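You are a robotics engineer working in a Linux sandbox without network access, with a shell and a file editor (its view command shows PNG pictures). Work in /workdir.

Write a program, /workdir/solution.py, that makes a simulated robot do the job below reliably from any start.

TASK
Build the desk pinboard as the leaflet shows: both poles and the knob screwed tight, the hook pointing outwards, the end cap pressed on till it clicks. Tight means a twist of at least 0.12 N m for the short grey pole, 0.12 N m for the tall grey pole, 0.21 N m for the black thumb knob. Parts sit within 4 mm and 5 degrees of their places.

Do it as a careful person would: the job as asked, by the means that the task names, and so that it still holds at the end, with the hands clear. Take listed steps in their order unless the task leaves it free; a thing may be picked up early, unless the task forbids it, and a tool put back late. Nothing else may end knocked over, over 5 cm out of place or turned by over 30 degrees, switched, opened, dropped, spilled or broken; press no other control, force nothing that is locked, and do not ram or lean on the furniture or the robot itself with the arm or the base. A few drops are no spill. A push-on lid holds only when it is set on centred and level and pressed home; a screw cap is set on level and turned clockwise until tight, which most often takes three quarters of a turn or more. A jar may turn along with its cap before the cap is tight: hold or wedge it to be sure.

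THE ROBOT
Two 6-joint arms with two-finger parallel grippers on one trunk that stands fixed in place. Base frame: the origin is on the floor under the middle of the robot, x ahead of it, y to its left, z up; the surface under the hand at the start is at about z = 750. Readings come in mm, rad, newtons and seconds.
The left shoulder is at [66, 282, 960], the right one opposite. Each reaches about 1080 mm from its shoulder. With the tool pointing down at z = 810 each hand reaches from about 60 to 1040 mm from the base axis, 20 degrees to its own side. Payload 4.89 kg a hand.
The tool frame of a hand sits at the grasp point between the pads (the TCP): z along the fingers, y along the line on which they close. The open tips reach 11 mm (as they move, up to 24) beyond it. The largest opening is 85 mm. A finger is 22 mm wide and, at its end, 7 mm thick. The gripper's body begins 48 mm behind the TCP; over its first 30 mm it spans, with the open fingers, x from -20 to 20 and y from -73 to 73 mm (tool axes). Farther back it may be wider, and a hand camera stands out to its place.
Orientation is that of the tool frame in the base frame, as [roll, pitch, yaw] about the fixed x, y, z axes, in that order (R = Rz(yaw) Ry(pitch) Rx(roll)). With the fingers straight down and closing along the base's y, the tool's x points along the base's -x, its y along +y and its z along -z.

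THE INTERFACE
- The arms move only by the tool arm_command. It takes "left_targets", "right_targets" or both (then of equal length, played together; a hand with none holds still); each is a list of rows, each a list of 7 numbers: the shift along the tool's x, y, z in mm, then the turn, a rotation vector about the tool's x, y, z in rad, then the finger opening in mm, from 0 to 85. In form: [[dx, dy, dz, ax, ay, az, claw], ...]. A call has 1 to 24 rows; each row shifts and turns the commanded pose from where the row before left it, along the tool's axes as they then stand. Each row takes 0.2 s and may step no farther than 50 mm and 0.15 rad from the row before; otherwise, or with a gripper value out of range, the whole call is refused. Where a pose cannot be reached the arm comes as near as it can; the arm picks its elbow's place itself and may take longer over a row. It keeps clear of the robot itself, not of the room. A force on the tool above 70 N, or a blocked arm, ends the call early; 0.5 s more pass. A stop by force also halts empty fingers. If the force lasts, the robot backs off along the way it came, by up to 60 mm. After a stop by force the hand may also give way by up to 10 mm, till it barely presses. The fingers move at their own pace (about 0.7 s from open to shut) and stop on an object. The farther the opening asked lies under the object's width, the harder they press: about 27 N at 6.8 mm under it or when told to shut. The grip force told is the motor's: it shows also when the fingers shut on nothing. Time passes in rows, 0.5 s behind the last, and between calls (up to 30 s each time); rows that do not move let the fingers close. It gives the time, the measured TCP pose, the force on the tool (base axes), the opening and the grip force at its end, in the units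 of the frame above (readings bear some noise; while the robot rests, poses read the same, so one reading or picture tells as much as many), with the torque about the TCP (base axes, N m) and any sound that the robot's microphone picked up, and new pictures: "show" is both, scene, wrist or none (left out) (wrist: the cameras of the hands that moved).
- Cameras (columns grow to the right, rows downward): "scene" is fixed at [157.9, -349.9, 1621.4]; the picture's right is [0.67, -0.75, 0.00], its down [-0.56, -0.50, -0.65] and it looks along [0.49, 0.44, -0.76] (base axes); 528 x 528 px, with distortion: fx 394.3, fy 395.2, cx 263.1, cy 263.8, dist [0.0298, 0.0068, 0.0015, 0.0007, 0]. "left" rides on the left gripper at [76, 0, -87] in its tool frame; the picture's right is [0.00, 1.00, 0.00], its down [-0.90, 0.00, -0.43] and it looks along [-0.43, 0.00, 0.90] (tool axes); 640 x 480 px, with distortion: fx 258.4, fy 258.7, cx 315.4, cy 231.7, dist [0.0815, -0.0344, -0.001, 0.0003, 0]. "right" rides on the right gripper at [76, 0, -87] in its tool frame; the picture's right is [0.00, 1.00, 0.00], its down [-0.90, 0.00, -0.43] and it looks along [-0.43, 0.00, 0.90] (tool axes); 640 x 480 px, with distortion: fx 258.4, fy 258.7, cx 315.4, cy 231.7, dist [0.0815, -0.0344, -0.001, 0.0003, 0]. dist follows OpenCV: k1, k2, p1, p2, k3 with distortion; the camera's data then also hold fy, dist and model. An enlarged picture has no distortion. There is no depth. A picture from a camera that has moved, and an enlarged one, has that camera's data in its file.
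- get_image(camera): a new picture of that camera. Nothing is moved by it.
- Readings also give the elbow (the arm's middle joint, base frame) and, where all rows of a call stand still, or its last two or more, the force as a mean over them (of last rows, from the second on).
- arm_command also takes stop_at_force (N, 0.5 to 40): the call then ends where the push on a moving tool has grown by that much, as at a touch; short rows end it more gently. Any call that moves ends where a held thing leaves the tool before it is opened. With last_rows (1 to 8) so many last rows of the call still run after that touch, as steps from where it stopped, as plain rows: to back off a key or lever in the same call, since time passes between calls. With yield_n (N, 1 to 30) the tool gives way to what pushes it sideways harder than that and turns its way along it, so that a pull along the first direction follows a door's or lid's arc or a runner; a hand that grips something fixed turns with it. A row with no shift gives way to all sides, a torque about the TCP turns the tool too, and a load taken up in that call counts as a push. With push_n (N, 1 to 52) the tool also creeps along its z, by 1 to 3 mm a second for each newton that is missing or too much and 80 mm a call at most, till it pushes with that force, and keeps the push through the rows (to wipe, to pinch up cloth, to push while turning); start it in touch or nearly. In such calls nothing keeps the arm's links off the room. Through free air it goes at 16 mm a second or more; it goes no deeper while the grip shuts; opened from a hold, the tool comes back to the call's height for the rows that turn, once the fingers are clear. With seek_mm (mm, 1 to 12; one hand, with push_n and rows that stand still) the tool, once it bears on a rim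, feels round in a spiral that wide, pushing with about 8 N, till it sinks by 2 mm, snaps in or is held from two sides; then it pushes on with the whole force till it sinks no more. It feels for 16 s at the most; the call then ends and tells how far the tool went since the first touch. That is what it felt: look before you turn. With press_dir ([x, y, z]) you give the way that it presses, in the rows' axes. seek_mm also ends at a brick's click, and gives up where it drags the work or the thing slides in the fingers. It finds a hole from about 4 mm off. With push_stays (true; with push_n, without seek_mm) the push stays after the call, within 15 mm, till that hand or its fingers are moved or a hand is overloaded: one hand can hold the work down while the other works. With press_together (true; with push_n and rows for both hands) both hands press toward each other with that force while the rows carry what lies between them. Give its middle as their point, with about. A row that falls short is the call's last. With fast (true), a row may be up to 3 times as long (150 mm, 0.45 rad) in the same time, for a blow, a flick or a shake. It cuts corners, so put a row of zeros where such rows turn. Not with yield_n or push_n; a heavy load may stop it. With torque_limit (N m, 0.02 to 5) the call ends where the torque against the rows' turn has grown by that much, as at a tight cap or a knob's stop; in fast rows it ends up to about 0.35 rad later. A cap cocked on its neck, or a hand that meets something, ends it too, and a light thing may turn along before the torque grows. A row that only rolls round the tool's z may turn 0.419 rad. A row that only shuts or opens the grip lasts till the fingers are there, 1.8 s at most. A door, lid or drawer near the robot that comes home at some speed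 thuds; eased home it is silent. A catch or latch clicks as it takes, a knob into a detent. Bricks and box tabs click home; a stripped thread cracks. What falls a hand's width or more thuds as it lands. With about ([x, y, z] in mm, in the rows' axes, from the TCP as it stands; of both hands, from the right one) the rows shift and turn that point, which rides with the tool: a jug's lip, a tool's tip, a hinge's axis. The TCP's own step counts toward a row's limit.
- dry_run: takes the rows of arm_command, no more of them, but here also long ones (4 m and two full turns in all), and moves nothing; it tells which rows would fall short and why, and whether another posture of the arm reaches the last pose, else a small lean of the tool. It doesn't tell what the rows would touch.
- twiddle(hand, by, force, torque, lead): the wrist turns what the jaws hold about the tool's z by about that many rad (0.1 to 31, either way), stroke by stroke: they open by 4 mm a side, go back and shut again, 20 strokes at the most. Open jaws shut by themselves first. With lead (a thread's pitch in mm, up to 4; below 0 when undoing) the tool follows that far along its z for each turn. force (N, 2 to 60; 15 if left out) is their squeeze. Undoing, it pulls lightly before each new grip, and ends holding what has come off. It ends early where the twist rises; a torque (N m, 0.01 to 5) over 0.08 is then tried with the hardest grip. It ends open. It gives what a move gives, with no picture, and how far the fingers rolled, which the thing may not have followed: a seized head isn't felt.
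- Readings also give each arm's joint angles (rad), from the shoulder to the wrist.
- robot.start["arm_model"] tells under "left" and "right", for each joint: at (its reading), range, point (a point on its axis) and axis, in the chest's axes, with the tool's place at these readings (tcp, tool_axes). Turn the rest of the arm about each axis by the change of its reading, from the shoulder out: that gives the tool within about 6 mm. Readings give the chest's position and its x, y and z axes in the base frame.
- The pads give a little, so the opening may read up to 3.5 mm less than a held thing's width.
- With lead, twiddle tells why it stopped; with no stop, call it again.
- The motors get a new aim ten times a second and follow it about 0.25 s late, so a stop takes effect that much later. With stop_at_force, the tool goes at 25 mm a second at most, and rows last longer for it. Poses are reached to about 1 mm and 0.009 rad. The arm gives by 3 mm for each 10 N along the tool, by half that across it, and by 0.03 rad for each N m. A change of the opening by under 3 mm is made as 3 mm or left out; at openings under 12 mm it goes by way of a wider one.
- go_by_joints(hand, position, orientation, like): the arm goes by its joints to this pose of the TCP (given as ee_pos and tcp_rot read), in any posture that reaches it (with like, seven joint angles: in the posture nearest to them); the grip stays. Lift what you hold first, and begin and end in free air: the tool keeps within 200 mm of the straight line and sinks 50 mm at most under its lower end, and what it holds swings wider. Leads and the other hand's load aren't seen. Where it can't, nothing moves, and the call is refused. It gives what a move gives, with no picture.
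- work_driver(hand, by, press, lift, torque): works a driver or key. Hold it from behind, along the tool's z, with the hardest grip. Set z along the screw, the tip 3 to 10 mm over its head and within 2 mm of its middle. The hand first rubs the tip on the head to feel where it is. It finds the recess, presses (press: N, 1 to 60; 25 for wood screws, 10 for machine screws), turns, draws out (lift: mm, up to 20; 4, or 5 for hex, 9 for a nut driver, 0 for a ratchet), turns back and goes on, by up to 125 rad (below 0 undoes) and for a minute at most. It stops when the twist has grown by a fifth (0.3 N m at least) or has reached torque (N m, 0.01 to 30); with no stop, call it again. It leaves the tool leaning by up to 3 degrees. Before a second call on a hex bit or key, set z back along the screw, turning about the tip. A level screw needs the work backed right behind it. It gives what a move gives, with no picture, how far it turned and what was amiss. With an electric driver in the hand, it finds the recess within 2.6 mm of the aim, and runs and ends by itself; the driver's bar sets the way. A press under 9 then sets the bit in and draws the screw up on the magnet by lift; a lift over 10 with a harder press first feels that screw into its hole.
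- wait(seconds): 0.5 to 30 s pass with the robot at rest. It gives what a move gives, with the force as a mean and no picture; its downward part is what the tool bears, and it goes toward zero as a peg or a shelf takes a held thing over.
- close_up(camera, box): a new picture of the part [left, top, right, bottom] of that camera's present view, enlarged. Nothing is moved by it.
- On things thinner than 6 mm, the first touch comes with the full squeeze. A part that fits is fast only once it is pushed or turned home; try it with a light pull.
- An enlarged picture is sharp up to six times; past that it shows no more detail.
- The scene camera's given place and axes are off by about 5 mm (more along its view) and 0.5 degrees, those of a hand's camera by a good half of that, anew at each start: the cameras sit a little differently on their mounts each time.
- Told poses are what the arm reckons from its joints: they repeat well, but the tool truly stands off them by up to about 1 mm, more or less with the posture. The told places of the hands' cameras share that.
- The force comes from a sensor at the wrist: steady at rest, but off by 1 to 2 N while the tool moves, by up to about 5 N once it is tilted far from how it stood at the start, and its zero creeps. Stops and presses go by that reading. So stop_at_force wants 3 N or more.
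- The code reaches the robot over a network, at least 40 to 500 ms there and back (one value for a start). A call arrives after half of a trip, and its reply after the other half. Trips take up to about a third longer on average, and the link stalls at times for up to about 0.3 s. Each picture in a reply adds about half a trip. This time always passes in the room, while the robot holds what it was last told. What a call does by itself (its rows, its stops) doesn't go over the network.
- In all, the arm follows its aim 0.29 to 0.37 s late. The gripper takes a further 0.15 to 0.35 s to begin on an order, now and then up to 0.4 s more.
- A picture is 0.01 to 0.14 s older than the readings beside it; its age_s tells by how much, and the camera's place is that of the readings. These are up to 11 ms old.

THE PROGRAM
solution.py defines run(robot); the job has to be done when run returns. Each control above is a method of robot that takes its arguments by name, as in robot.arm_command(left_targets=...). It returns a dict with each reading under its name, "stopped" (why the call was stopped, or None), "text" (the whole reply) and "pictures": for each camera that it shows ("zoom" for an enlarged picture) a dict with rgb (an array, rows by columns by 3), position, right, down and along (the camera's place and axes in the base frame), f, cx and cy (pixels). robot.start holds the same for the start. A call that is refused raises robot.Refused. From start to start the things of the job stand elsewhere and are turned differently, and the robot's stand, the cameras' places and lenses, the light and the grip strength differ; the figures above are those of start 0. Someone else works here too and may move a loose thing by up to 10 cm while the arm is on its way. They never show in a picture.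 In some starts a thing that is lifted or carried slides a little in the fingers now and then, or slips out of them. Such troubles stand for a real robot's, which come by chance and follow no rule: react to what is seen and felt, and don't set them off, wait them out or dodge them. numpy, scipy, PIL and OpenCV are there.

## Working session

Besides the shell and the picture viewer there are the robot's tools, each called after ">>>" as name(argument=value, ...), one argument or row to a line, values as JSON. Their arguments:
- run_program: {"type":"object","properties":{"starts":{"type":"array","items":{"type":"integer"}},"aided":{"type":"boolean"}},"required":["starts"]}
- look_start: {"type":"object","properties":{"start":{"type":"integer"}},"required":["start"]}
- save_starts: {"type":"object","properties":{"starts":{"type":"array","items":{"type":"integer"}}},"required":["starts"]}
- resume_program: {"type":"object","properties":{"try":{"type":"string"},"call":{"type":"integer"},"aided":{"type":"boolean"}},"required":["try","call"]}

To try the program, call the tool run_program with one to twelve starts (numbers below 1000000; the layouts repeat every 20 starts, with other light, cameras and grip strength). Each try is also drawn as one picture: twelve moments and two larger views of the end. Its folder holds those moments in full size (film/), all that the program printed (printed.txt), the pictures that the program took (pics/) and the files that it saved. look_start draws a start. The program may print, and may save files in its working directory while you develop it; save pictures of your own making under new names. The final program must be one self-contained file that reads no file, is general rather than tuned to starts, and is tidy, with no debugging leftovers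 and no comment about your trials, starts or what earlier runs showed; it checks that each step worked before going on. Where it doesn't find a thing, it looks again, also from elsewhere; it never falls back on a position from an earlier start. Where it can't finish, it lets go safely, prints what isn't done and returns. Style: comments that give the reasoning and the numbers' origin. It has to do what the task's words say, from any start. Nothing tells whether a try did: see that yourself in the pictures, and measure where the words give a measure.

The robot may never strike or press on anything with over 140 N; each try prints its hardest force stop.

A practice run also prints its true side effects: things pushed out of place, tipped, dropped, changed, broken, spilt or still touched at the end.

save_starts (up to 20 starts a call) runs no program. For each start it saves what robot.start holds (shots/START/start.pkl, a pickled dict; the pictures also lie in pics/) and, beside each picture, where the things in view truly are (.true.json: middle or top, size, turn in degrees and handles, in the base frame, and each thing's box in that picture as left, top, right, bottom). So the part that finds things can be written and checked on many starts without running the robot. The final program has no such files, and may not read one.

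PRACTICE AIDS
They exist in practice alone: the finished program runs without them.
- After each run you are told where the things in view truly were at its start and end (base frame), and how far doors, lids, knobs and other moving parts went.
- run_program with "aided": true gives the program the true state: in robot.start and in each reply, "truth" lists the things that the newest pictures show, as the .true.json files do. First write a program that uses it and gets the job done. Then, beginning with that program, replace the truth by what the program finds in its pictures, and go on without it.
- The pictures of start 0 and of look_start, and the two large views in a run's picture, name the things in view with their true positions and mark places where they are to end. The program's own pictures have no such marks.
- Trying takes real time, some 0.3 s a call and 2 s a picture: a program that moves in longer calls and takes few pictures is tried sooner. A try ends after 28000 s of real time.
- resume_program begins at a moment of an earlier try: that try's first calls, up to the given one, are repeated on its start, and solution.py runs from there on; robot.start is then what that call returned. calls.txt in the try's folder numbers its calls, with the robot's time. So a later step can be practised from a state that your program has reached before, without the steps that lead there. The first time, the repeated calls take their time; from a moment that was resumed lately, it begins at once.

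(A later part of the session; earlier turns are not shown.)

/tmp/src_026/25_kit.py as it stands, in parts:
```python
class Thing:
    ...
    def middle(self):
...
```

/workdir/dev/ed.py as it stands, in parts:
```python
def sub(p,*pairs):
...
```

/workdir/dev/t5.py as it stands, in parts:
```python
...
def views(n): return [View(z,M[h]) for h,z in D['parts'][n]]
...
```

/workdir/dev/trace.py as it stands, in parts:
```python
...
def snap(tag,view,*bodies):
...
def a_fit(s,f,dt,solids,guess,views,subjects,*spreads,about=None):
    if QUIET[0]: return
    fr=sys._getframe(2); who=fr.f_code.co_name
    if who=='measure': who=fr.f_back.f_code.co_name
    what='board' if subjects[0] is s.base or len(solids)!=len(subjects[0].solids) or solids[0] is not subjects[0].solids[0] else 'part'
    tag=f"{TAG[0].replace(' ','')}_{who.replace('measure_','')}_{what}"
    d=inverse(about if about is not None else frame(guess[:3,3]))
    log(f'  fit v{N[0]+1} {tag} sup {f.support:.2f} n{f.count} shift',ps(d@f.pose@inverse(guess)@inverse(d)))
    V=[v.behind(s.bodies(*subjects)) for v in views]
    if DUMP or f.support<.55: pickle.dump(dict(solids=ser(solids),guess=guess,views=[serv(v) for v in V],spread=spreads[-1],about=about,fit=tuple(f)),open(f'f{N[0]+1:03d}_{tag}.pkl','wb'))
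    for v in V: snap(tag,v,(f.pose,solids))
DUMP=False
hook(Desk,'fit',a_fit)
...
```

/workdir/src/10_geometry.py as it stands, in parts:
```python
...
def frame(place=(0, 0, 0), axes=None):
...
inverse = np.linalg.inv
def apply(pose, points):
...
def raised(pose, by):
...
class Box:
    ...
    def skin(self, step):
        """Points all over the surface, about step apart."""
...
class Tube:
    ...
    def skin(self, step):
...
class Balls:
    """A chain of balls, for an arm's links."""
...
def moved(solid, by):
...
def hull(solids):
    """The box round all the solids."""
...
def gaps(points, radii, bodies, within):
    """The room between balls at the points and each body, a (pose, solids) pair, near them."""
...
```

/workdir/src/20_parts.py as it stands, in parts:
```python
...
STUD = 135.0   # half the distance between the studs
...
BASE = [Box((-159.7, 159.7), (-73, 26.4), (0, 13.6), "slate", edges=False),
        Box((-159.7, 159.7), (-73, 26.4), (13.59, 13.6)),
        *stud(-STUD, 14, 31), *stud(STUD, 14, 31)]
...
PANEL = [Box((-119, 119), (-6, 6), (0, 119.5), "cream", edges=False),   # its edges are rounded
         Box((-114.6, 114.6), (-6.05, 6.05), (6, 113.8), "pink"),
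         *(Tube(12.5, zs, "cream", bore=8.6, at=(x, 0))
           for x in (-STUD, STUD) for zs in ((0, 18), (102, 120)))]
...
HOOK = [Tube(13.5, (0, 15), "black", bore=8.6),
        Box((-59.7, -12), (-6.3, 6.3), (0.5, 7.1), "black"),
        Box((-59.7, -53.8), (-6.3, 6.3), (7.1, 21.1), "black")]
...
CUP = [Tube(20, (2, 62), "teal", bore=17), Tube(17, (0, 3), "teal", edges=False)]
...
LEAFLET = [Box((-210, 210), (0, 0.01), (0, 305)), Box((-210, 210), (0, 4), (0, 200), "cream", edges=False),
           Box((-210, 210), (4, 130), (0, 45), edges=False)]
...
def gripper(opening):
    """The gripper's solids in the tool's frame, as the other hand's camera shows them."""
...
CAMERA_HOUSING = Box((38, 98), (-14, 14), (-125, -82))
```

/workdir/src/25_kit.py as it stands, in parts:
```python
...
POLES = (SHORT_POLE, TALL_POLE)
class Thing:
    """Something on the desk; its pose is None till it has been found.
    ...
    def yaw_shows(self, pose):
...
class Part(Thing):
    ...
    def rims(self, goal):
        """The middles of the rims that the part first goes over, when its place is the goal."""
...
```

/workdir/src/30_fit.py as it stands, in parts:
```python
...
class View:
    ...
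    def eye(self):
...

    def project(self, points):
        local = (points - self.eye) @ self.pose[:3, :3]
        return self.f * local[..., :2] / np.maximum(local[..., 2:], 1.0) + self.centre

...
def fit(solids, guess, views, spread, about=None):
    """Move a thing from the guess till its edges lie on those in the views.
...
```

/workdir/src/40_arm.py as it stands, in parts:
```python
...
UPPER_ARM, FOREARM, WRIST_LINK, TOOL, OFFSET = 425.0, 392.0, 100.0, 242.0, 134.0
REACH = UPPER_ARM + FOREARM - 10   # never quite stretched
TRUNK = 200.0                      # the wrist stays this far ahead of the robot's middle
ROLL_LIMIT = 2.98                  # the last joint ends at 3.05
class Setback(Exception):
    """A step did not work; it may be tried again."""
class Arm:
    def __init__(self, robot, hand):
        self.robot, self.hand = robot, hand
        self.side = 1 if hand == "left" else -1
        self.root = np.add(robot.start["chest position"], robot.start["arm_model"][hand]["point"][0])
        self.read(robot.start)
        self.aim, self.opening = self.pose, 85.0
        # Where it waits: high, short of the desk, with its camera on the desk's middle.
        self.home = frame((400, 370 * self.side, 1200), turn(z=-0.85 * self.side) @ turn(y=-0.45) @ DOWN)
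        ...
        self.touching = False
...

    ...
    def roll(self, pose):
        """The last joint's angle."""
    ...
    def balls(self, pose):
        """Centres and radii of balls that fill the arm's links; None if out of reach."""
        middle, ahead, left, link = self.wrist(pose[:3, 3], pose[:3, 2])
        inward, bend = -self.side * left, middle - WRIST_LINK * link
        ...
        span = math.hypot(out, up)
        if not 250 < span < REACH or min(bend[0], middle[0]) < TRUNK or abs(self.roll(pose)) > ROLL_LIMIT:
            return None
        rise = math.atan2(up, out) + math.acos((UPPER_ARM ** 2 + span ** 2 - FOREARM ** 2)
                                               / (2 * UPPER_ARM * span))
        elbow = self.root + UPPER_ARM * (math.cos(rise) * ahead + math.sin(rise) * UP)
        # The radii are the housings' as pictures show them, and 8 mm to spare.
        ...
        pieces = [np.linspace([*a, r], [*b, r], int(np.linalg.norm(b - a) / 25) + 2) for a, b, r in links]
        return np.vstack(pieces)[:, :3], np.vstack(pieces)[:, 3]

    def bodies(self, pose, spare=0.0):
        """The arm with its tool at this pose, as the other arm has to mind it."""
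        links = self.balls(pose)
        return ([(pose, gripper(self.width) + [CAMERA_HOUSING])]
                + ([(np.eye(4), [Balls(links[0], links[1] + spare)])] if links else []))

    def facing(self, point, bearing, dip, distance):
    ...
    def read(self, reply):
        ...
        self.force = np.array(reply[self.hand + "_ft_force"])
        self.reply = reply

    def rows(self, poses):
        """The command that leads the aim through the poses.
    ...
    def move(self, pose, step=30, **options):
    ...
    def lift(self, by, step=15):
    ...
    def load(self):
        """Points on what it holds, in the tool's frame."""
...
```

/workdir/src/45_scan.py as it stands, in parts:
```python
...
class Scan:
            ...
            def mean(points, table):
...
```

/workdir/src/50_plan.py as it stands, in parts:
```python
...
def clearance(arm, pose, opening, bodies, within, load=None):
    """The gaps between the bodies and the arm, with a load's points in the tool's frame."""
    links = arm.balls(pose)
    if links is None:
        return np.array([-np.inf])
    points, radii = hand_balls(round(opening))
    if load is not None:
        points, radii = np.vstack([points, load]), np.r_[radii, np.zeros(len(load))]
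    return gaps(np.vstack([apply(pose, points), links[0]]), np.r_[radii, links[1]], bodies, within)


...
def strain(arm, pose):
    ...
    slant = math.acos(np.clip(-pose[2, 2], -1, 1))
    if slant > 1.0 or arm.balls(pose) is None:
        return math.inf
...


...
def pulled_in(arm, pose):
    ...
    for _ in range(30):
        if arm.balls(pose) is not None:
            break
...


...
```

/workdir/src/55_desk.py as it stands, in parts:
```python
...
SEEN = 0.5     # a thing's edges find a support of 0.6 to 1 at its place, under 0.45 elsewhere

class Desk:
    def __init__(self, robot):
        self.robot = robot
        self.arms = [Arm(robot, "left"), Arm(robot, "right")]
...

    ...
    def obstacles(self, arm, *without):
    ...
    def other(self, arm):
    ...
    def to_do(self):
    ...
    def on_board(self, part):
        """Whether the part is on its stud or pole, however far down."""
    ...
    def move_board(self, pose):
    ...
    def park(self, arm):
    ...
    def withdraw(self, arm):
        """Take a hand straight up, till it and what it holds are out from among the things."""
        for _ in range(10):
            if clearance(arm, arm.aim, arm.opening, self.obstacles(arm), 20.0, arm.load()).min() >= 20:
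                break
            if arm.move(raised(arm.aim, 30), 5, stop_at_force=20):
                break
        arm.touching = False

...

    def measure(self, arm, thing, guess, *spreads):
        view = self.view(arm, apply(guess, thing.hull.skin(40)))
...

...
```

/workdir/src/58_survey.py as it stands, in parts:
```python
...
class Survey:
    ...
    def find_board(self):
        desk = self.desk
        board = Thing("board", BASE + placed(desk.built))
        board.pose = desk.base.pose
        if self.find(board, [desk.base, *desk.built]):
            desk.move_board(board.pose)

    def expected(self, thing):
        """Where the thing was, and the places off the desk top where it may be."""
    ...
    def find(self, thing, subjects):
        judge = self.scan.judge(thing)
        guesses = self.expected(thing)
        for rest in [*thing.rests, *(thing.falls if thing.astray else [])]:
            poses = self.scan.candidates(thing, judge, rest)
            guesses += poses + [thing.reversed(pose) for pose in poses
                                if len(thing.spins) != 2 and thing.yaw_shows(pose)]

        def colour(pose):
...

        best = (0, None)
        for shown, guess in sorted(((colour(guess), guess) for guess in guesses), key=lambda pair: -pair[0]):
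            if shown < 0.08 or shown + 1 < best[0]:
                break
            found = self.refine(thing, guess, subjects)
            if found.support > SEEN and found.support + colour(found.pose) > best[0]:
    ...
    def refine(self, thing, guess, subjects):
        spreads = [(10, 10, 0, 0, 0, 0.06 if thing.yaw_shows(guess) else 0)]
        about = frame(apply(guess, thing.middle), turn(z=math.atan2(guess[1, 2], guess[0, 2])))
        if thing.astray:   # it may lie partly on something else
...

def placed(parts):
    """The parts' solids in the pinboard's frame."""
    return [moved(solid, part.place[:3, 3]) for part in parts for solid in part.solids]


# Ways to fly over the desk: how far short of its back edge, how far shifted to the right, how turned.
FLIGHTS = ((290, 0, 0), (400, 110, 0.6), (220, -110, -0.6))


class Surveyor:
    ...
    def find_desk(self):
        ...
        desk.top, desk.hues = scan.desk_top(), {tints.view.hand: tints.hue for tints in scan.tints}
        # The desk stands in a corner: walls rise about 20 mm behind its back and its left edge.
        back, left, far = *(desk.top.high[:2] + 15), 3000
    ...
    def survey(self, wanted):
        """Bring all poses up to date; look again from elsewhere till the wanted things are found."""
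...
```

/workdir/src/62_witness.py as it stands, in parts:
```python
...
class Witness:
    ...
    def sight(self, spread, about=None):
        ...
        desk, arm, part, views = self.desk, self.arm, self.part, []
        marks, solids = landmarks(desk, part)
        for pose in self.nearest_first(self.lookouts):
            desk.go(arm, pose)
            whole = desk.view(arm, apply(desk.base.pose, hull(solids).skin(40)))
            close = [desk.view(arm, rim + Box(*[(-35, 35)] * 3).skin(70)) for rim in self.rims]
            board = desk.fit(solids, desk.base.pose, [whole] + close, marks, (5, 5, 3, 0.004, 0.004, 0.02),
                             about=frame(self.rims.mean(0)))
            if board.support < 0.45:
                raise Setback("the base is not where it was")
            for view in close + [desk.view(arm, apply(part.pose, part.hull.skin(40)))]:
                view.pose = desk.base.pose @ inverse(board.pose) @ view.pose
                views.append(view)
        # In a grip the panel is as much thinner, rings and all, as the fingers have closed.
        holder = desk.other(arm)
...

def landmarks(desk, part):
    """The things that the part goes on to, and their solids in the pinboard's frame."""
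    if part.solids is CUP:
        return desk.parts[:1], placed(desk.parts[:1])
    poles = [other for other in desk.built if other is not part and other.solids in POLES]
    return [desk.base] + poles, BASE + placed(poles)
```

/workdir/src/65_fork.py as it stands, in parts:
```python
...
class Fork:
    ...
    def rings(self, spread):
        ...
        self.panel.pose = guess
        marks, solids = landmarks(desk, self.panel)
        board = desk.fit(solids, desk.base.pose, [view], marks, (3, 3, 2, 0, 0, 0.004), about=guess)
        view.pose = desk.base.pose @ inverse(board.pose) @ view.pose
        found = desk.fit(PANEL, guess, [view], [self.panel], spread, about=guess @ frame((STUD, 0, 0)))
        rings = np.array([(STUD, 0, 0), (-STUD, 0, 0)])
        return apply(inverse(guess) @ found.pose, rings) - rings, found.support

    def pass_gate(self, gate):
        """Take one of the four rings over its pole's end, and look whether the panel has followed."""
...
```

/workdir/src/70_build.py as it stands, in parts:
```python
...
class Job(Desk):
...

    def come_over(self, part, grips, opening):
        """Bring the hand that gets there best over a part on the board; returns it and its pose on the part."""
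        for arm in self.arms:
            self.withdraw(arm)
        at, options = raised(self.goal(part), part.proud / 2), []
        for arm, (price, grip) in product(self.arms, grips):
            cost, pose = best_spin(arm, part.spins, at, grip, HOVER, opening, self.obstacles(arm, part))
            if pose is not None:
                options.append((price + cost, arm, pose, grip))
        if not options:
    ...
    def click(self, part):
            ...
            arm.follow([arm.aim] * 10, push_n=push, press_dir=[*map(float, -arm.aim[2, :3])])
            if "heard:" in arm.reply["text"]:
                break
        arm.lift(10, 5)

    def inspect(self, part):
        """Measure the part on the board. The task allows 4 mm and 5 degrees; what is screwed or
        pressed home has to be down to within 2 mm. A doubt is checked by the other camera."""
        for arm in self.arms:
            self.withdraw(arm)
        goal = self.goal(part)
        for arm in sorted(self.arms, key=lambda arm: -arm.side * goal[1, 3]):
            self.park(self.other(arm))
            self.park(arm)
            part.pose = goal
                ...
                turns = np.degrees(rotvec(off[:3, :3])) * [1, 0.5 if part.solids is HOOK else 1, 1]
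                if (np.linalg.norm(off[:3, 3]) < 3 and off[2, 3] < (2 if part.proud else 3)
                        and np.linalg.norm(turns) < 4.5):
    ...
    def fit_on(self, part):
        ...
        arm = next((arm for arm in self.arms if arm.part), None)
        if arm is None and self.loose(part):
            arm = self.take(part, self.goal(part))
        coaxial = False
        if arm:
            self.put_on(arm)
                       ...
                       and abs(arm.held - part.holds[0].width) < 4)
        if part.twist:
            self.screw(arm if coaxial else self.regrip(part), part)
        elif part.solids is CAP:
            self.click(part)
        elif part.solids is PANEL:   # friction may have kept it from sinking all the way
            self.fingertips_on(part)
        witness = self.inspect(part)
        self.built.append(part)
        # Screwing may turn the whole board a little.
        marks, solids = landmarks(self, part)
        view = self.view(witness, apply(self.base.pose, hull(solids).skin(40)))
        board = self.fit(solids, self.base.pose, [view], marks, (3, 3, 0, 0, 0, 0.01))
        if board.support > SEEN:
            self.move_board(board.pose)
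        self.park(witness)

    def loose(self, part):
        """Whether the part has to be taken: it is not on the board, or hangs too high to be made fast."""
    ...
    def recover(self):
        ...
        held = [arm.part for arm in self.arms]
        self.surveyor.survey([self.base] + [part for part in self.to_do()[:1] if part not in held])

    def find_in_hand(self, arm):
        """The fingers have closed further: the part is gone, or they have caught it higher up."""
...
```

View /workdir/pics/a.png

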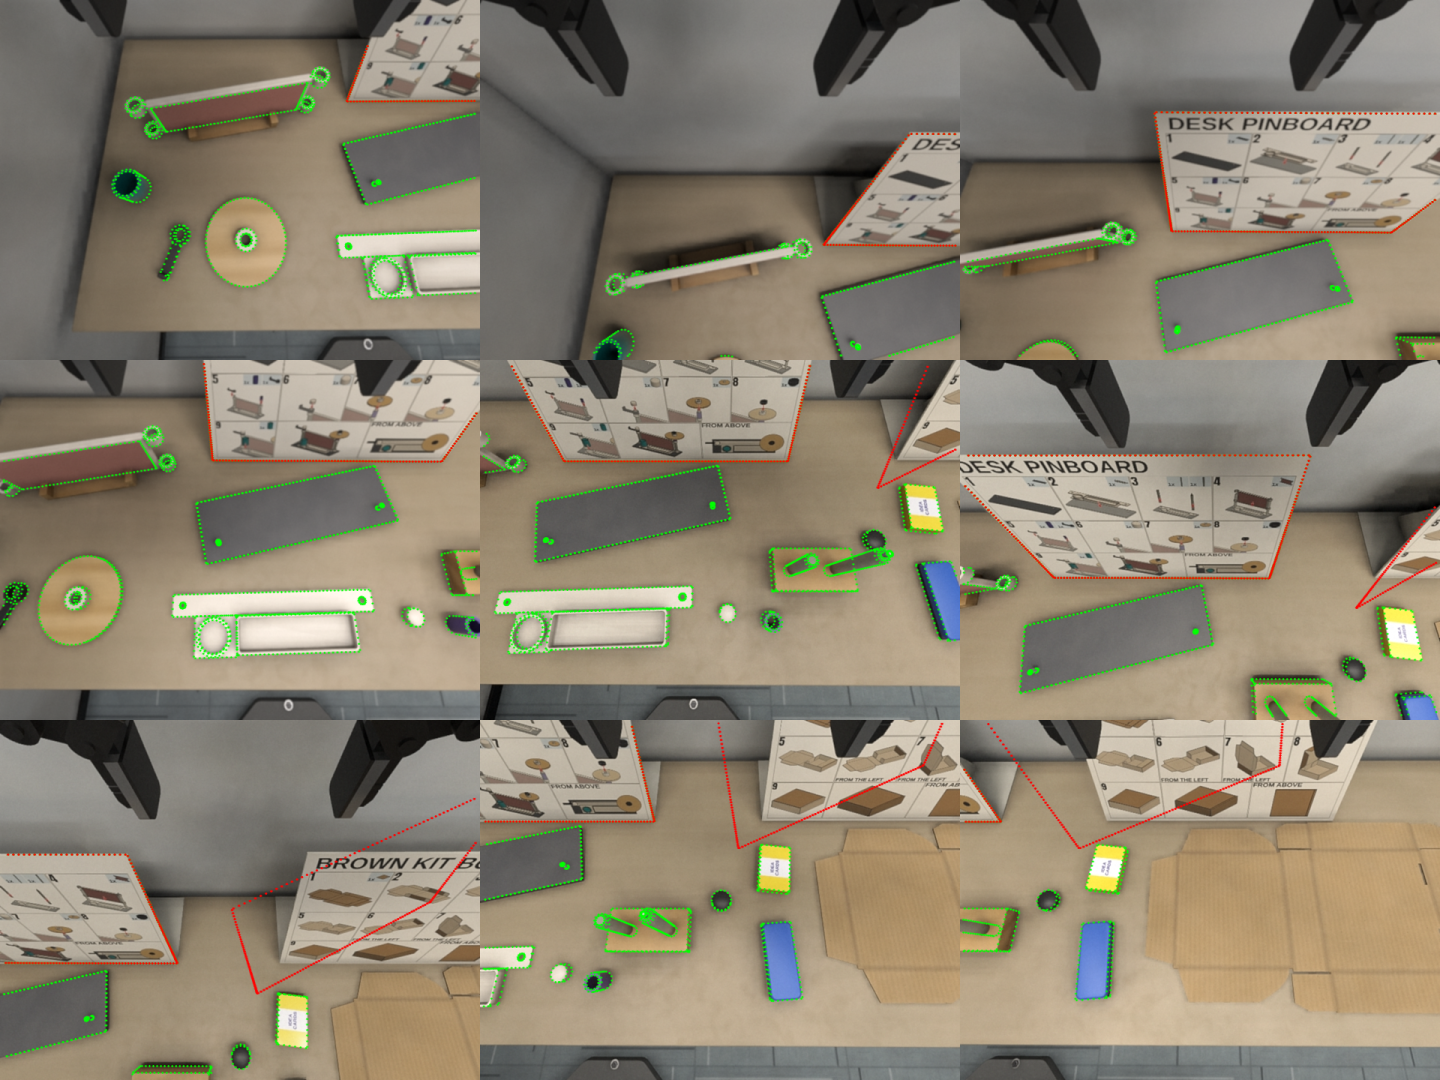

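```bash
cd /workdir && PYTHONPATH=dev python - <<'EOF'
from ed import sub
sub('src/40_arm.py',
'''        """Centres and radii of balls that fill the arm's links; None if out of reach."""
''','''        """Centres and radii of balls that fill the arm's links, and by how many mm the pose is in reach."""
''',
'''        if not 250 < span < REACH or min(bend[0], middle[0]) < TRUNK or abs(self.roll(pose)) > ROLL_LIMIT:
            return None
        rise = math.atan2(up, out) + math.acos((UPPER_ARM ** 2 + span ** 2 - FOREARM ** 2)
                                               / (2 * UPPER_ARM * span))
''','''        margin = min(span - 250, REACH - span, bend[0] - TRUNK, middle[0] - TRUNK,
                     100 * (ROLL_LIMIT - abs(self.roll(pose))))
        rise = math.atan2(up, out) + math.acos(min((UPPER_ARM ** 2 + span ** 2 - FOREARM ** 2)
                                                   / (2 * UPPER_ARM * span), 1))
''','''        return np.vstack(pieces)[:, :3], np.vstack(pieces)[:, 3]
''','''        return np.vstack(pieces)[:, :3], np.vstack(pieces)[:, 3], margin

    def reaches(self, pose):
        return self.balls(pose)[2] > 0
''','''        links = self.balls(pose)
        return ([(pose, gripper(self.width) + [CAMERA_HOUSING])]
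                + ([(np.eye(4), [Balls(links[0], links[1] + spare)])] if links else []))
''','''        centres, radii, _ = self.balls(pose)
        return [(pose, gripper(self.width) + [CAMERA_HOUSING]), (np.eye(4), [Balls(centres, radii + spare)])]
''','''        self.read(robot.start)
''','''        self.snapped = False   # whether a snap has been heard
        self.read(robot.start)
''','''        self.reply = reply
''','''        self.reply = reply
        self.snapped |= "heard: snap" in reply["text"]
''')
sub('src/50_plan.py',
'''    """The gaps between the bodies and the arm, with a load's points in the tool's frame."""
    links = arm.balls(pose)
    if links is None:
        return np.array([-np.inf])
''','''    """The gaps between the bodies and the arm, with a load's points in the tool's frame.

    A pose out of reach counts as one more gap, below 0.
    """
    centres, sizes, margin = arm.balls(pose)
''','''    return gaps(np.vstack([apply(pose, points), links[0]]), np.r_[radii, links[1]], bodies, within)
''','''    return np.r_[gaps(np.vstack([apply(pose, points), centres]), np.r_[radii, sizes], bodies, within),
                 within if margin > 0 else margin]
''','if slant > 1.0 or arm.balls(pose) is None:','if slant > 1.0 or not arm.reaches(pose):',
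'if arm.balls(pose) is not None:','if arm.reaches(pose):')
sub('src/55_desk.py',
'''            if clearance(arm, arm.aim, arm.opening, self.obstacles(arm), 20.0, arm.load()).min() >= 20:
                break
            if arm.move(raised(arm.aim, 30), 5, stop_at_force=20):
                break
''','''            room = clearance(arm, arm.aim, arm.opening, self.obstacles(arm), 20.0, arm.load())
            if room[:-1].min() >= 20 or not arm.reaches(raised(arm.aim, 15)):
                break
            if arm.move(raised(arm.aim, 15), 5, stop_at_force=20):
                break
''','for _ in range(10):\n            room','for _ in range(20):\n            room',
'''    def measure(self, arm, thing, guess, *spreads):''','''    def board(self):
        """The pinboard as far as it is built, as one thing. The hook is left out, since it droops."""
        board = Thing("board", BASE + placed(part for part in self.built if part.solids is not HOOK))
        board.pose = self.base.pose
        return board

    def fit_board(self, part, views, rims):
        """Where the views show the board, exactly so at the rims that the part goes over.

        All that is built makes sure that no edge is taken for another. But the parts have up
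        to 1 mm of play, so the last word goes to those that the rims belong to.
        """
        about = frame(rims.mean(0))
        everything = [self.base] + [other for other in self.built if other.solids is not HOOK]
        rough = self.fit(self.board().solids, self.base.pose, views, everything,
                         (5, 5, 3, 0.004, 0.004, 0.02), about=about)
        if rough.support < 0.45:
            raise Setback("the base is not where it was")
        poles = [other for other in self.built if other.solids in POLES]
        carriers, solids = (([self.parts[0]], placed(self.parts[:1])) if part.solids is CUP
                            else ([self.base] + poles, BASE + placed(poles)))
        back = self.base.pose @ inverse(rough.pose)
        exact = self.fit(solids, self.base.pose, [view.moved(back) for view in views], carriers,
                         (1.2, 1.2, 0.6, 0.001, 0.001, 0.005), about=about)
        return inverse(back) @ exact.pose

    def measure(self, arm, thing, guess, *spreads):''',
'''

class Desk:''','''

def placed(parts):
    """The parts' solids in the pinboard's frame."""
    return [moved(solid, part.place[:3, 3]) for part in parts for solid in part.solids]


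class Desk:''')
sub('src/30_fit.py','''    def project(self, points):''','''    def moved(self, by):
        """The same view, taken to be from a slightly different place."""
        view = copy(self)
        view.pose = by @ self.pose
        return view

    def project(self, points):''')
sub('src/58_survey.py','''        board = Thing("board", BASE + placed(desk.built))
        board.pose = desk.base.pose
''','''        board = desk.board()
''','''def placed(parts):
    """The parts' solids in the pinboard's frame."""
    return [moved(solid, part.place[:3, 3]) for part in parts for solid in part.solids]


''','',
'''        guesses = self.expected(thing)
        for rest''','''        guesses = []
        for rest''',
'''                                if len(thing.spins) != 2 and thing.yaw_shows(pose)]''',
'''                                if len(thing.spins) != 2 and thing.yaw_shows(pose) and thing.solids is not LEAFLET]''',
'''        for shown, guess in sorted(((colour(guess), guess) for guess in guesses), key=lambda pair: -pair[0]):
            if shown < 0.08 or shown + 1 < best[0]:
                break
''','''        for guess in self.expected(thing) + sorted(filter(lambda guess: colour(guess) > 0.08, guesses),
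                                                   key=colour, reverse=True):
            if colour(guess) + 1 < best[0]:
                continue
''','''        spreads = [(10, 10, 0, 0, 0, 0.06 if thing.yaw_shows(guess) else 0)]
''','''        along = 70 if thing.solids is LEAFLET else 10   # a leaflet's colours hardly tell where it ends
        spreads = [(10, along, 0, 0, 0, 0.06 if thing.yaw_shows(guess) else 0)]
''','''        # The desk stands in a corner:''','''        desk.top.low[1] -= 100   # to the right it runs on, out of sight
        # The desk stands in a corner:''')
sub('src/62_witness.py','''        marks, solids = landmarks(desk, part)
''','',
'''desk.base.pose, hull(solids).skin(40)))''','''desk.base.pose, desk.board().hull.skin(40)))''',
'''            board = desk.fit(solids, desk.base.pose, [whole] + close, marks, (5, 5, 3, 0.004, 0.004, 0.02),
                             about=frame(self.rims.mean(0)))
            if board.support < 0.45:
                raise Setback("the base is not where it was")
            for view in close + [desk.view(arm, apply(part.pose, part.hull.skin(40)))]:
                view.pose = desk.base.pose @ inverse(board.pose) @ view.pose
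                views.append(view)
''','''            back = desk.base.pose @ inverse(desk.fit_board(part, [whole] + close, self.rims))
            views += [view.moved(back) for view in close + [desk.view(arm, apply(part.pose, part.hull.skin(40)))]]
''','''

def landmarks(desk, part):
    """The things that the part goes on to, and their solids in the pinboard's frame."""
    if part.solids is CUP:
        return desk.parts[:1], placed(desk.parts[:1])
    poles = [other for other in desk.built if other is not part and other.solids in POLES]
    return [desk.base] + poles, BASE + placed(poles)
''','')
sub('src/65_fork.py','''        marks, solids = landmarks(desk, self.panel)
        board = desk.fit(solids, desk.base.pose, [view], marks, (3, 3, 2, 0, 0, 0.004), about=guess)
        view.pose = desk.base.pose @ inverse(board.pose) @ view.pose
        found = desk.fit(PANEL, guess, [view], [self.panel], spread, about=guess @ frame((STUD, 0, 0)))
        rings = np.array([(STUD, 0, 0), (-STUD, 0, 0)])
''','''        rings = np.array([(STUD, 0, 0), (-STUD, 0, 0)])
        view = view.moved(desk.base.pose @ inverse(desk.fit_board(self.panel, [view], apply(guess, rings))))
        found = desk.fit(PANEL, guess, [view], [self.panel], spread, about=guess @ frame((STUD, 0, 0)))
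''')
sub('src/70_build.py','''        for arm in self.arms:
            self.withdraw(arm)
        at, options''','''        self.clear_hands()
        at, options''',
'''        for arm in self.arms:
            self.withdraw(arm)
        goal = self.goal(part)
        for arm in sorted(self.arms, key=lambda arm: -arm.side * goal[1, 3]):
            self.park(self.other(arm))
            self.park(arm)
''','''        goal = self.goal(part)
        for arm in sorted(self.arms, key=lambda arm: -arm.side * goal[1, 3]):
            self.clear_hands()
''','''    def come_over(self''','''    def clear_hands(self):
        for arm in self.arms:
            self.withdraw(arm)
        for arm in self.arms:
            self.park(arm)

    def come_over(self''',
'''            if "heard:" in arm.reply["text"]:
                break
        arm.lift(10, 5)
''','''            if self.snapped():
                break
        arm.lift(10, 5)
        if not self.snapped():
            raise Setback("the end cap does not click")

    def snapped(self):
        return any(arm.snapped for arm in self.arms)
''','''        pressed home has to be down to within 2 mm.''','''        pressed home has to be down to within 2.5 mm.''',
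'''(np.linalg.norm(off[:3, 3]) < 3 and off[2, 3] < (2 if part.proud else 3)''','''(np.linalg.norm(off[:3, 3]) < 3.5 and off[2, 3] < (2.5 if part.proud else 3.5)''',
'''        marks, solids = landmarks(self, part)
        view = self.view(witness, apply(self.base.pose, hull(solids).skin(40)))
        board = self.fit(solids, self.base.pose, [view], marks, (3, 3, 0, 0, 0, 0.01))
        if board.support > SEEN:
            self.move_board(board.pose)
''','''        if part.twist:
            board = self.board()
            view = self.view(witness, apply(board.pose, board.hull.skin(40)))
            found = self.fit(board.solids, board.pose, [view], [self.base] + self.built, (3, 3, 0, 0, 0, 0.01))
            if found.support > SEEN:
                self.move_board(found.pose)
''','''        # Screwing may turn the whole board a little.
        if part.twist:
''','''        if part.twist:   # screwing may turn the whole board a little
''',
'''        self.surveyor.survey([self.base] + [part for part in self.to_do()[:1] if part not in held])
''','''        self.surveyor.survey([self.base] + [part for part in self.to_do()[:1] if part not in held
                                            and (part.pose is None or not self.on_board(part))])
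''','''        if arm is None and self.loose(part):
''','''        if arm is None and self.loose(part):
            for arm in self.arms:
                arm.snapped = False
''')
sub('dev/trace.py',"    if who=='measure':","    if who=='fit_board': who='rough' if spreads[0][0]>2 else 'exact'\n    if who=='measure':",
"    for v in V: snap(tag,v,(f.pose,solids))","    for v in V[:0 if who=='rough' and f.support>.55 else None]: snap(tag,v,(f.pose,solids))",
"if DUMP or f.support<.55:","if f.support<.55 or TAG[0] in DUMP and what=='part' and who=='sight':","DUMP=False","DUMP=('knob','end cap')",
"'board' if subjects[0] is s.base or len","'board' if subjects[0] is s.base or who=='exact' or len")
EOF
grep -n "balls(" src/*.py | grep -v hand_balls; ./build.sh dev/trace.py
```

```text
src/40_arm.py:58:    def balls(self, pose):
src/40_arm.py:80:        return self.balls(pose)[2] > 0
src/40_arm.py:84:        centres, radii, _ = self.balls(pose)
src/50_plan.py:19:    centres, sizes, margin = arm.balls(pose)
```

>>> run_program(
  starts=[0,4,5,7,10,12],
)

```text
start 0: the program ran to its end; ended at 1626 s after 636 calls; force stops 0; side effects: none; picture: runs/032_start0/film.png
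truly, at the start (base frame, mm): pinboard base middle [666.0, -25.0, 765.0], turned -89.0 degrees; pen ledge middle [519.0, 93.0, 760.0], turned -87.0 degrees; pink felt panel middle [776.0, 353.0, 816.0], turned -89.0 degrees; headset hook middle [889.0, 271.0, 761.0], turned 86.0 degrees; purple spacer middle [492.0, -196.0, 772.0], turned 110.0 degrees; small maple shelf middle [565.0, 354.0, 761.0], turned -70.0 degrees; teal pen cup middle [641.0, 504.0, 781.0], turned -143.0 degrees; short grey pole middle [654.0, -265.0, 828.0], turned -85.0 degrees; tall grey pole middle [660.0, -328.0, 857.0], turned -85.0 degrees; cream end cap middle [561.0, -156.0, 760.0], turned -77.0 degrees; black thumb knob middle [505.0, -131.0, 760.0], turned 168.0 degrees; pinboard leaflet middle [817.0, -101.0, 895.0], turned -92.0 degrees; pole block middle [657.0, -297.0, 768.0], turned -85.0 degrees; yellow card pack middle [700.0, -485.0, 760.0], turned -6.0 degrees; panel rest middle [776.0, 353.0, 764.0], turned -89.0 degrees; board wiper middle [560.0, -485.0, 760.0], turned 4.0 degrees
truly, at the end (base frame, mm): pinboard base middle [667.0, -25.0, 765.0], turned -89.0 degrees; pen ledge middle [664.0, -25.0, 774.0], turned -89.0 degrees; pink felt panel middle [690.0, -25.0, 828.0], turned 91.0 degrees; headset hook middle [686.0, 134.0, 898.0], turned -89.0 degrees; purple spacer middle [693.0, -159.0, 910.0], turned 121.0 degrees; small maple shelf middle [693.0, -160.0, 944.0], turned -97.0 degrees; teal pen cup middle [647.0, 63.0, 799.0], turned 133.0 degrees; short grey pole middle [687.0, 111.0, 840.0], turned -16.0 degrees; tall grey pole middle [693.0, -159.0, 869.0], turned -67.0 degrees; cream end cap middle [687.0, 111.0, 914.0], turned -58.0 degrees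; black thumb knob middle [693.0, -159.0, 966.0], turned 139.0 degrees
truly, parts that move: brown kit box lid flap turns from 90 (shut) to 0 (open) degrees: 0 at the start, 0 to 0 on the way, 0 at the end
The pinboard is built.

start 4: the program ran to its end; ended at 2585 s after 922 calls; force stops 0; side effects: none; picture: runs/032_start4/film.png
truly, at the start (base frame, mm): pinboard base middle [766.0, 142.0, 765.0], turned -87.0 degrees; pen ledge middle [623.0, 181.0, 760.0], turned 96.0 degrees; pink felt panel middle [932.0, 429.0, 816.0], turned -96.0 degrees; headset hook middle [668.0, 553.0, 761.0], turned 7.0 degrees; purple spacer middle [636.0, -39.0, 772.0], turned -50.0 degrees; small maple shelf middle [671.0, 423.0, 761.0], turned -81.0 degrees; teal pen cup middle [787.0, 543.0, 781.0], turned 108.0 degrees; short grey pole middle [789.0, -104.0, 828.0], turned -75.0 degrees; tall grey pole middle [806.0, -166.0, 857.0], turned -75.0 degrees; cream end cap middle [708.0, -155.0, 760.0], turned 85.0 degrees; black thumb knob middle [727.0, -274.0, 760.0], turned 68.0 degrees; panel rest middle [932.0, 429.0, 764.0], turned -96.0 degrees; pinboard leaflet middle [947.0, 42.0, 895.0], turned -94.0 degrees; board wiper middle [660.0, -385.0, 760.0], turned 4.0 degrees; pole block middle [798.0, -135.0, 768.0], turned -75.0 degrees
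truly, at the end (base frame, mm): pinboard base middle [767.0, 142.0, 765.0], turned -87.0 degrees; pen ledge middle [763.0, 143.0, 774.0], turned -87.0 degrees; pink felt panel middle [790.0, 144.0, 828.0], turned 93.0 degrees; headset hook middle [780.0, 301.0, 899.0], turned -86.0 degrees; purple spacer middle [797.0, 8.0, 910.0], turned -28.0 degrees; small maple shelf middle [798.0, 8.0, 944.0], turned -124.0 degrees; teal pen cup middle [745.0, 230.0, 799.0], turned 78.0 degrees; short grey pole middle [782.0, 278.0, 840.0], turned -43.0 degrees; tall grey pole middle [797.0, 8.0, 869.0], turned -75.0 degrees; cream end cap middle [782.0, 278.0, 914.0], turned 122.0 degrees; black thumb knob middle [797.0, 8.0, 966.0], turned 62.0 degrees
truly, parts that move: brown kit box lid flap turns from 90 (shut) to 0 (open) degrees: 0 at the start, 0 to 0 on the way, 0 at the end; brown kit box lid turns from 90 (shut) to 0 (open) degrees: 0 at the start, 0 to 0 on the way, 0 at the end
Setback: the hook has slipped out of its grip
Setback: no grip on the end cap is in reach and clear of the room
Setback: no grip on the end cap is in reach and clear of the room
Setback: the shelf has slipped out of its grip
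Setback: the shelf has slipped out of its grip
The pinboard is built.

start 5: the program ran to its end; ended at 1701 s after 586 calls; force stops 0; side effects: none; picture: runs/032_start5/film.png
truly, at the start (base frame, mm): pinboard base middle [648.0, 74.0, 765.0], turned -90.0 degrees; pen ledge middle [529.0, 60.0, 760.0], turned -87.0 degrees; pink felt panel middle [828.0, 332.0, 816.0], turned -95.0 degrees; headset hook middle [690.0, 345.0, 761.0], turned -104.0 degrees; purple spacer middle [737.0, -130.0, 772.0], turned 174.0 degrees; small maple shelf middle [537.0, 348.0, 761.0], turned -10.0 degrees; teal pen cup middle [550.0, 510.0, 781.0], turned 102.0 degrees; short grey pole middle [679.0, -260.0, 828.0], turned -77.0 degrees; tall grey pole middle [693.0, -323.0, 857.0], turned -77.0 degrees; cream end cap middle [550.0, -348.0, 760.0], turned -154.0 degrees; black thumb knob middle [570.0, -160.0, 760.0], turned -142.0 degrees; pole block middle [686.0, -291.0, 768.0], turned -77.0 degrees; panel rest middle [828.0, 332.0, 764.0], turned -95.0 degrees; pinboard leaflet middle [845.0, -133.0, 895.0], turned -91.0 degrees; board wiper middle [560.0, -485.0, 760.0], turned 4.0 degrees; yellow card pack middle [700.0, -485.0, 760.0], turned -6.0 degrees
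truly, at the end (base frame, mm): pinboard base middle [649.0, 75.0, 765.0], turned -90.0 degrees; pen ledge middle [646.0, 74.0, 774.0], turned -90.0 degrees; pink felt panel middle [672.0, 74.0, 828.0], turned 90.0 degrees; headset hook middle [671.0, 233.0, 898.0], turned -90.0 degrees; purple spacer middle [673.0, -61.0, 910.0], turned -175.0 degrees; small maple shelf middle [672.0, -60.0, 944.0], turned -52.0 degrees; teal pen cup middle [632.0, 162.0, 799.0], turned 44.0 degrees; short grey pole middle [672.0, 210.0, 840.0], turned -17.0 degrees; tall grey pole middle [672.0, -60.0, 869.0], turned -73.0 degrees; cream end cap middle [672.0, 210.0, 914.0], turned -121.0 degrees; black thumb knob middle [672.0, -61.0, 966.0], turned -167.0 degrees
truly, parts that move: brown kit box lid flap turns from 90 (shut) to 0 (open) degrees: 0 at the start, 0 to 0 on the way, 0 at the end; brown kit box left lid wing turns from 90 (shut) to 0 (open) degrees: 0 at the start, 0 to 0 on the way, 0 at the end
The pinboard is built.

start 7: the program ran to its end; ended at 2701 s after 1124 calls; force stops 0; side effects: none; picture: runs/032_start7/film.png
truly, at the start (base frame, mm): pinboard base middle [761.0, 55.0, 765.0], turned -86.0 degrees; pen ledge middle [624.0, 85.0, 760.0], turned -91.0 degrees; pink felt panel middle [922.0, 345.0, 816.0], turned -93.0 degrees; headset hook middle [754.0, 451.0, 761.0], turned 95.0 degrees; purple spacer middle [703.0, -386.0, 772.0], turned 61.0 degrees; small maple shelf middle [604.0, 352.0, 761.0], turned 29.0 degrees; teal pen cup middle [664.0, 513.0, 781.0], turned -123.0 degrees; short grey pole middle [671.0, -177.0, 828.0], turned -95.0 degrees; tall grey pole middle [665.0, -240.0, 857.0], turned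 -95.0 degrees; cream end cap middle [592.0, -174.0, 760.0], turned -146.0 degrees; black thumb knob middle [586.0, -230.0, 760.0], turned 89.0 degrees; pole block middle [668.0, -209.0, 768.0], turned -95.0 degrees; board wiper middle [660.0, -485.0, 760.0], turned 4.0 degrees
truly, at the end (base frame, mm): pinboard base middle [769.0, 55.0, 765.0], turned -83.0 degrees; pen ledge middle [766.0, 55.0, 774.0], turned -83.0 degrees; pink felt panel middle [792.0, 58.0, 828.0], turned 97.0 degrees; headset hook middle [682.0, 467.0, 761.0], turned 55.0 degrees; purple spacer middle [808.0, -77.0, 910.0], turned 96.0 degrees; small maple shelf middle [604.0, 352.0, 761.0], turned 29.0 degrees; teal pen cup middle [664.0, 513.0, 781.0], turned -123.0 degrees; short grey pole middle [776.0, 191.0, 840.0], turned -57.0 degrees; tall grey pole middle [808.0, -77.0, 869.0], turned -89.0 degrees; cream end cap middle [592.0, -174.0, 760.0], turned -146.0 degrees; black thumb knob middle [586.0, -230.0, 760.0], turned 89.0 degrees
truly, parts that move: brown kit box lid flap turns from 90 (shut) to 0 (open) degrees: 0 at the start, 0 to 0 on the way, 0 at the end; brown kit box lid turns from 90 (shut) to 0 (open) degrees: 0 at the start, 0 to 0 on the way, 0 at the end
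Setback: the tall pole does not find its way over the rim
Setback: the left arm did not get there: it fell short
Setback: the left arm did not get there: no way is clear
Setback: the left arm did not get there: no way is clear
Setback: the hook has slipped out of its grip
Setback: the hook is no longer where it was
Setback: the hook is no longer where it was
Setback: the hook is no longer where it was
Setback: the hook is no longer where it was
Setback: the hook is no longer where it was
Giving up, as it failed six times. Not done: hook, end cap, shelf, knob, cup

start 10: the program ran to its end; ended at 1669 s after 625 calls; force stops 0; side effects: none; picture: runs/032_start10/film.png
truly, at the start (base frame, mm): pinboard base middle [657.0, 74.0, 765.0], turned 95.0 degrees; pen ledge middle [528.0, -14.0, 760.0], turned 90.0 degrees; pink felt panel middle [773.0, 333.0, 816.0], turned -99.0 degrees; headset hook middle [680.0, 354.0, 761.0], turned -100.0 degrees; purple spacer middle [636.0, -420.0, 772.0], turned 179.0 degrees; small maple shelf middle [540.0, 367.0, 761.0], turned -164.0 degrees; teal pen cup middle [536.0, 523.0, 781.0], turned -11.0 degrees; short grey pole middle [702.0, -279.0, 828.0], turned -100.0 degrees; tall grey pole middle [692.0, -342.0, 857.0], turned -100.0 degrees; cream end cap middle [630.0, -201.0, 760.0], turned 61.0 degrees; black thumb knob middle [737.0, -188.0, 760.0], turned 82.0 degrees; panel rest middle [773.0, 333.0, 764.0], turned -99.0 degrees; pole block middle [697.0, -311.0, 768.0], turned -100.0 degrees; pinboard leaflet middle [845.0, -50.0, 895.0], turned -89.0 degrees; board wiper middle [560.0, -485.0, 760.0], turned 4.0 degrees; yellow card pack middle [700.0, -485.0, 760.0], turned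 -6.0 degrees
truly, at the end (base frame, mm): pinboard base middle [657.0, 74.0, 765.0], turned 95.0 degrees; pen ledge middle [660.0, 75.0, 774.0], turned 95.0 degrees; pink felt panel middle [634.0, 72.0, 828.0], turned 95.0 degrees; headset hook middle [649.0, -86.0, 898.0], turned 96.0 degrees; purple spacer middle [622.0, 206.0, 910.0], turned -130.0 degrees; small maple shelf middle [623.0, 206.0, 944.0], turned 173.0 degrees; teal pen cup middle [683.0, -12.0, 799.0], turned 65.0 degrees; short grey pole middle [646.0, -63.0, 840.0], turned -115.0 degrees; tall grey pole middle [622.0, 206.0, 869.0], turned -63.0 degrees; cream end cap middle [646.0, -63.0, 914.0], turned 65.0 degrees; black thumb knob middle [622.0, 206.0, 966.0], turned 95.0 degrees
truly, parts that move: brown kit box lid flap turns from 90 (shut) to 0 (open) degrees: 0 at the start, 0 to 0 on the way, 0 at the end; brown kit box lid turns from 90 (shut) to 0 (open) degrees: 0 at the start, 0 to 0 on the way, 0 at the end
Setback: the hook is no longer where it was
The pinboard is built.

start 12: the program ran to its end; ended at 1936 s after 640 calls; force stops 0; side effects: none; picture: runs/032_start12/film.png
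truly, at the start (base frame, mm): pinboard base middle [716.0, 30.0, 765.0], turned -93.0 degrees; pen ledge middle [586.0, 33.0, 760.0], turned -90.0 degrees; pink felt panel middle [806.0, 375.0, 816.0], turned -90.0 degrees; headset hook middle [887.0, 148.0, 761.0], turned 124.0 degrees; purple spacer middle [809.0, 14.0, 772.0], turned 76.0 degrees; small maple shelf middle [604.0, 295.0, 761.0], turned -112.0 degrees; teal pen cup middle [722.0, 292.0, 781.0], turned 81.0 degrees; short grey pole middle [689.0, -295.0, 828.0], turned -92.0 degrees; tall grey pole middle [687.0, -359.0, 857.0], turned -92.0 degrees; cream end cap middle [542.0, -158.0, 760.0], turned -4.0 degrees; black thumb knob middle [559.0, -316.0, 760.0], turned 68.0 degrees; pole block middle [688.0, -327.0, 768.0], turned -92.0 degrees; panel rest middle [806.0, 375.0, 764.0], turned -90.0 degrees; pinboard leaflet middle [908.0, -135.0, 895.0], turned -90.0 degrees
truly, at the end (base frame, mm): pinboard base middle [716.0, 30.0, 765.0], turned -93.0 degrees; pen ledge middle [714.0, 30.0, 774.0], turned -93.0 degrees; pink felt panel middle [739.0, 29.0, 828.0], turned 87.0 degrees; headset hook middle [746.0, 187.0, 898.0], turned -93.0 degrees; purple spacer middle [732.0, -106.0, 910.0], turned 80.0 degrees; small maple shelf middle [733.0, -106.0, 944.0], turned -145.0 degrees; teal pen cup middle [704.0, 118.0, 799.0], turned 95.0 degrees; short grey pole middle [745.0, 164.0, 840.0], turned -21.0 degrees; tall grey pole middle [733.0, -106.0, 869.0], turned -89.0 degrees; cream end cap middle [745.0, 164.0, 914.0], turned 13.0 degrees; black thumb knob middle [733.0, -106.0, 966.0], turned 69.0 degrees
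truly, parts that move: brown kit box lid flap turns from 90 (shut) to 0 (open) degrees: 0 at the start, 0 to 0 on the way, 0 at the end; brown kit box left lid wing turns from 90 (shut) to 0 (open) degrees: 0 at the start, 0 to 0 on the way, 0 at the end
The pinboard is built.
```

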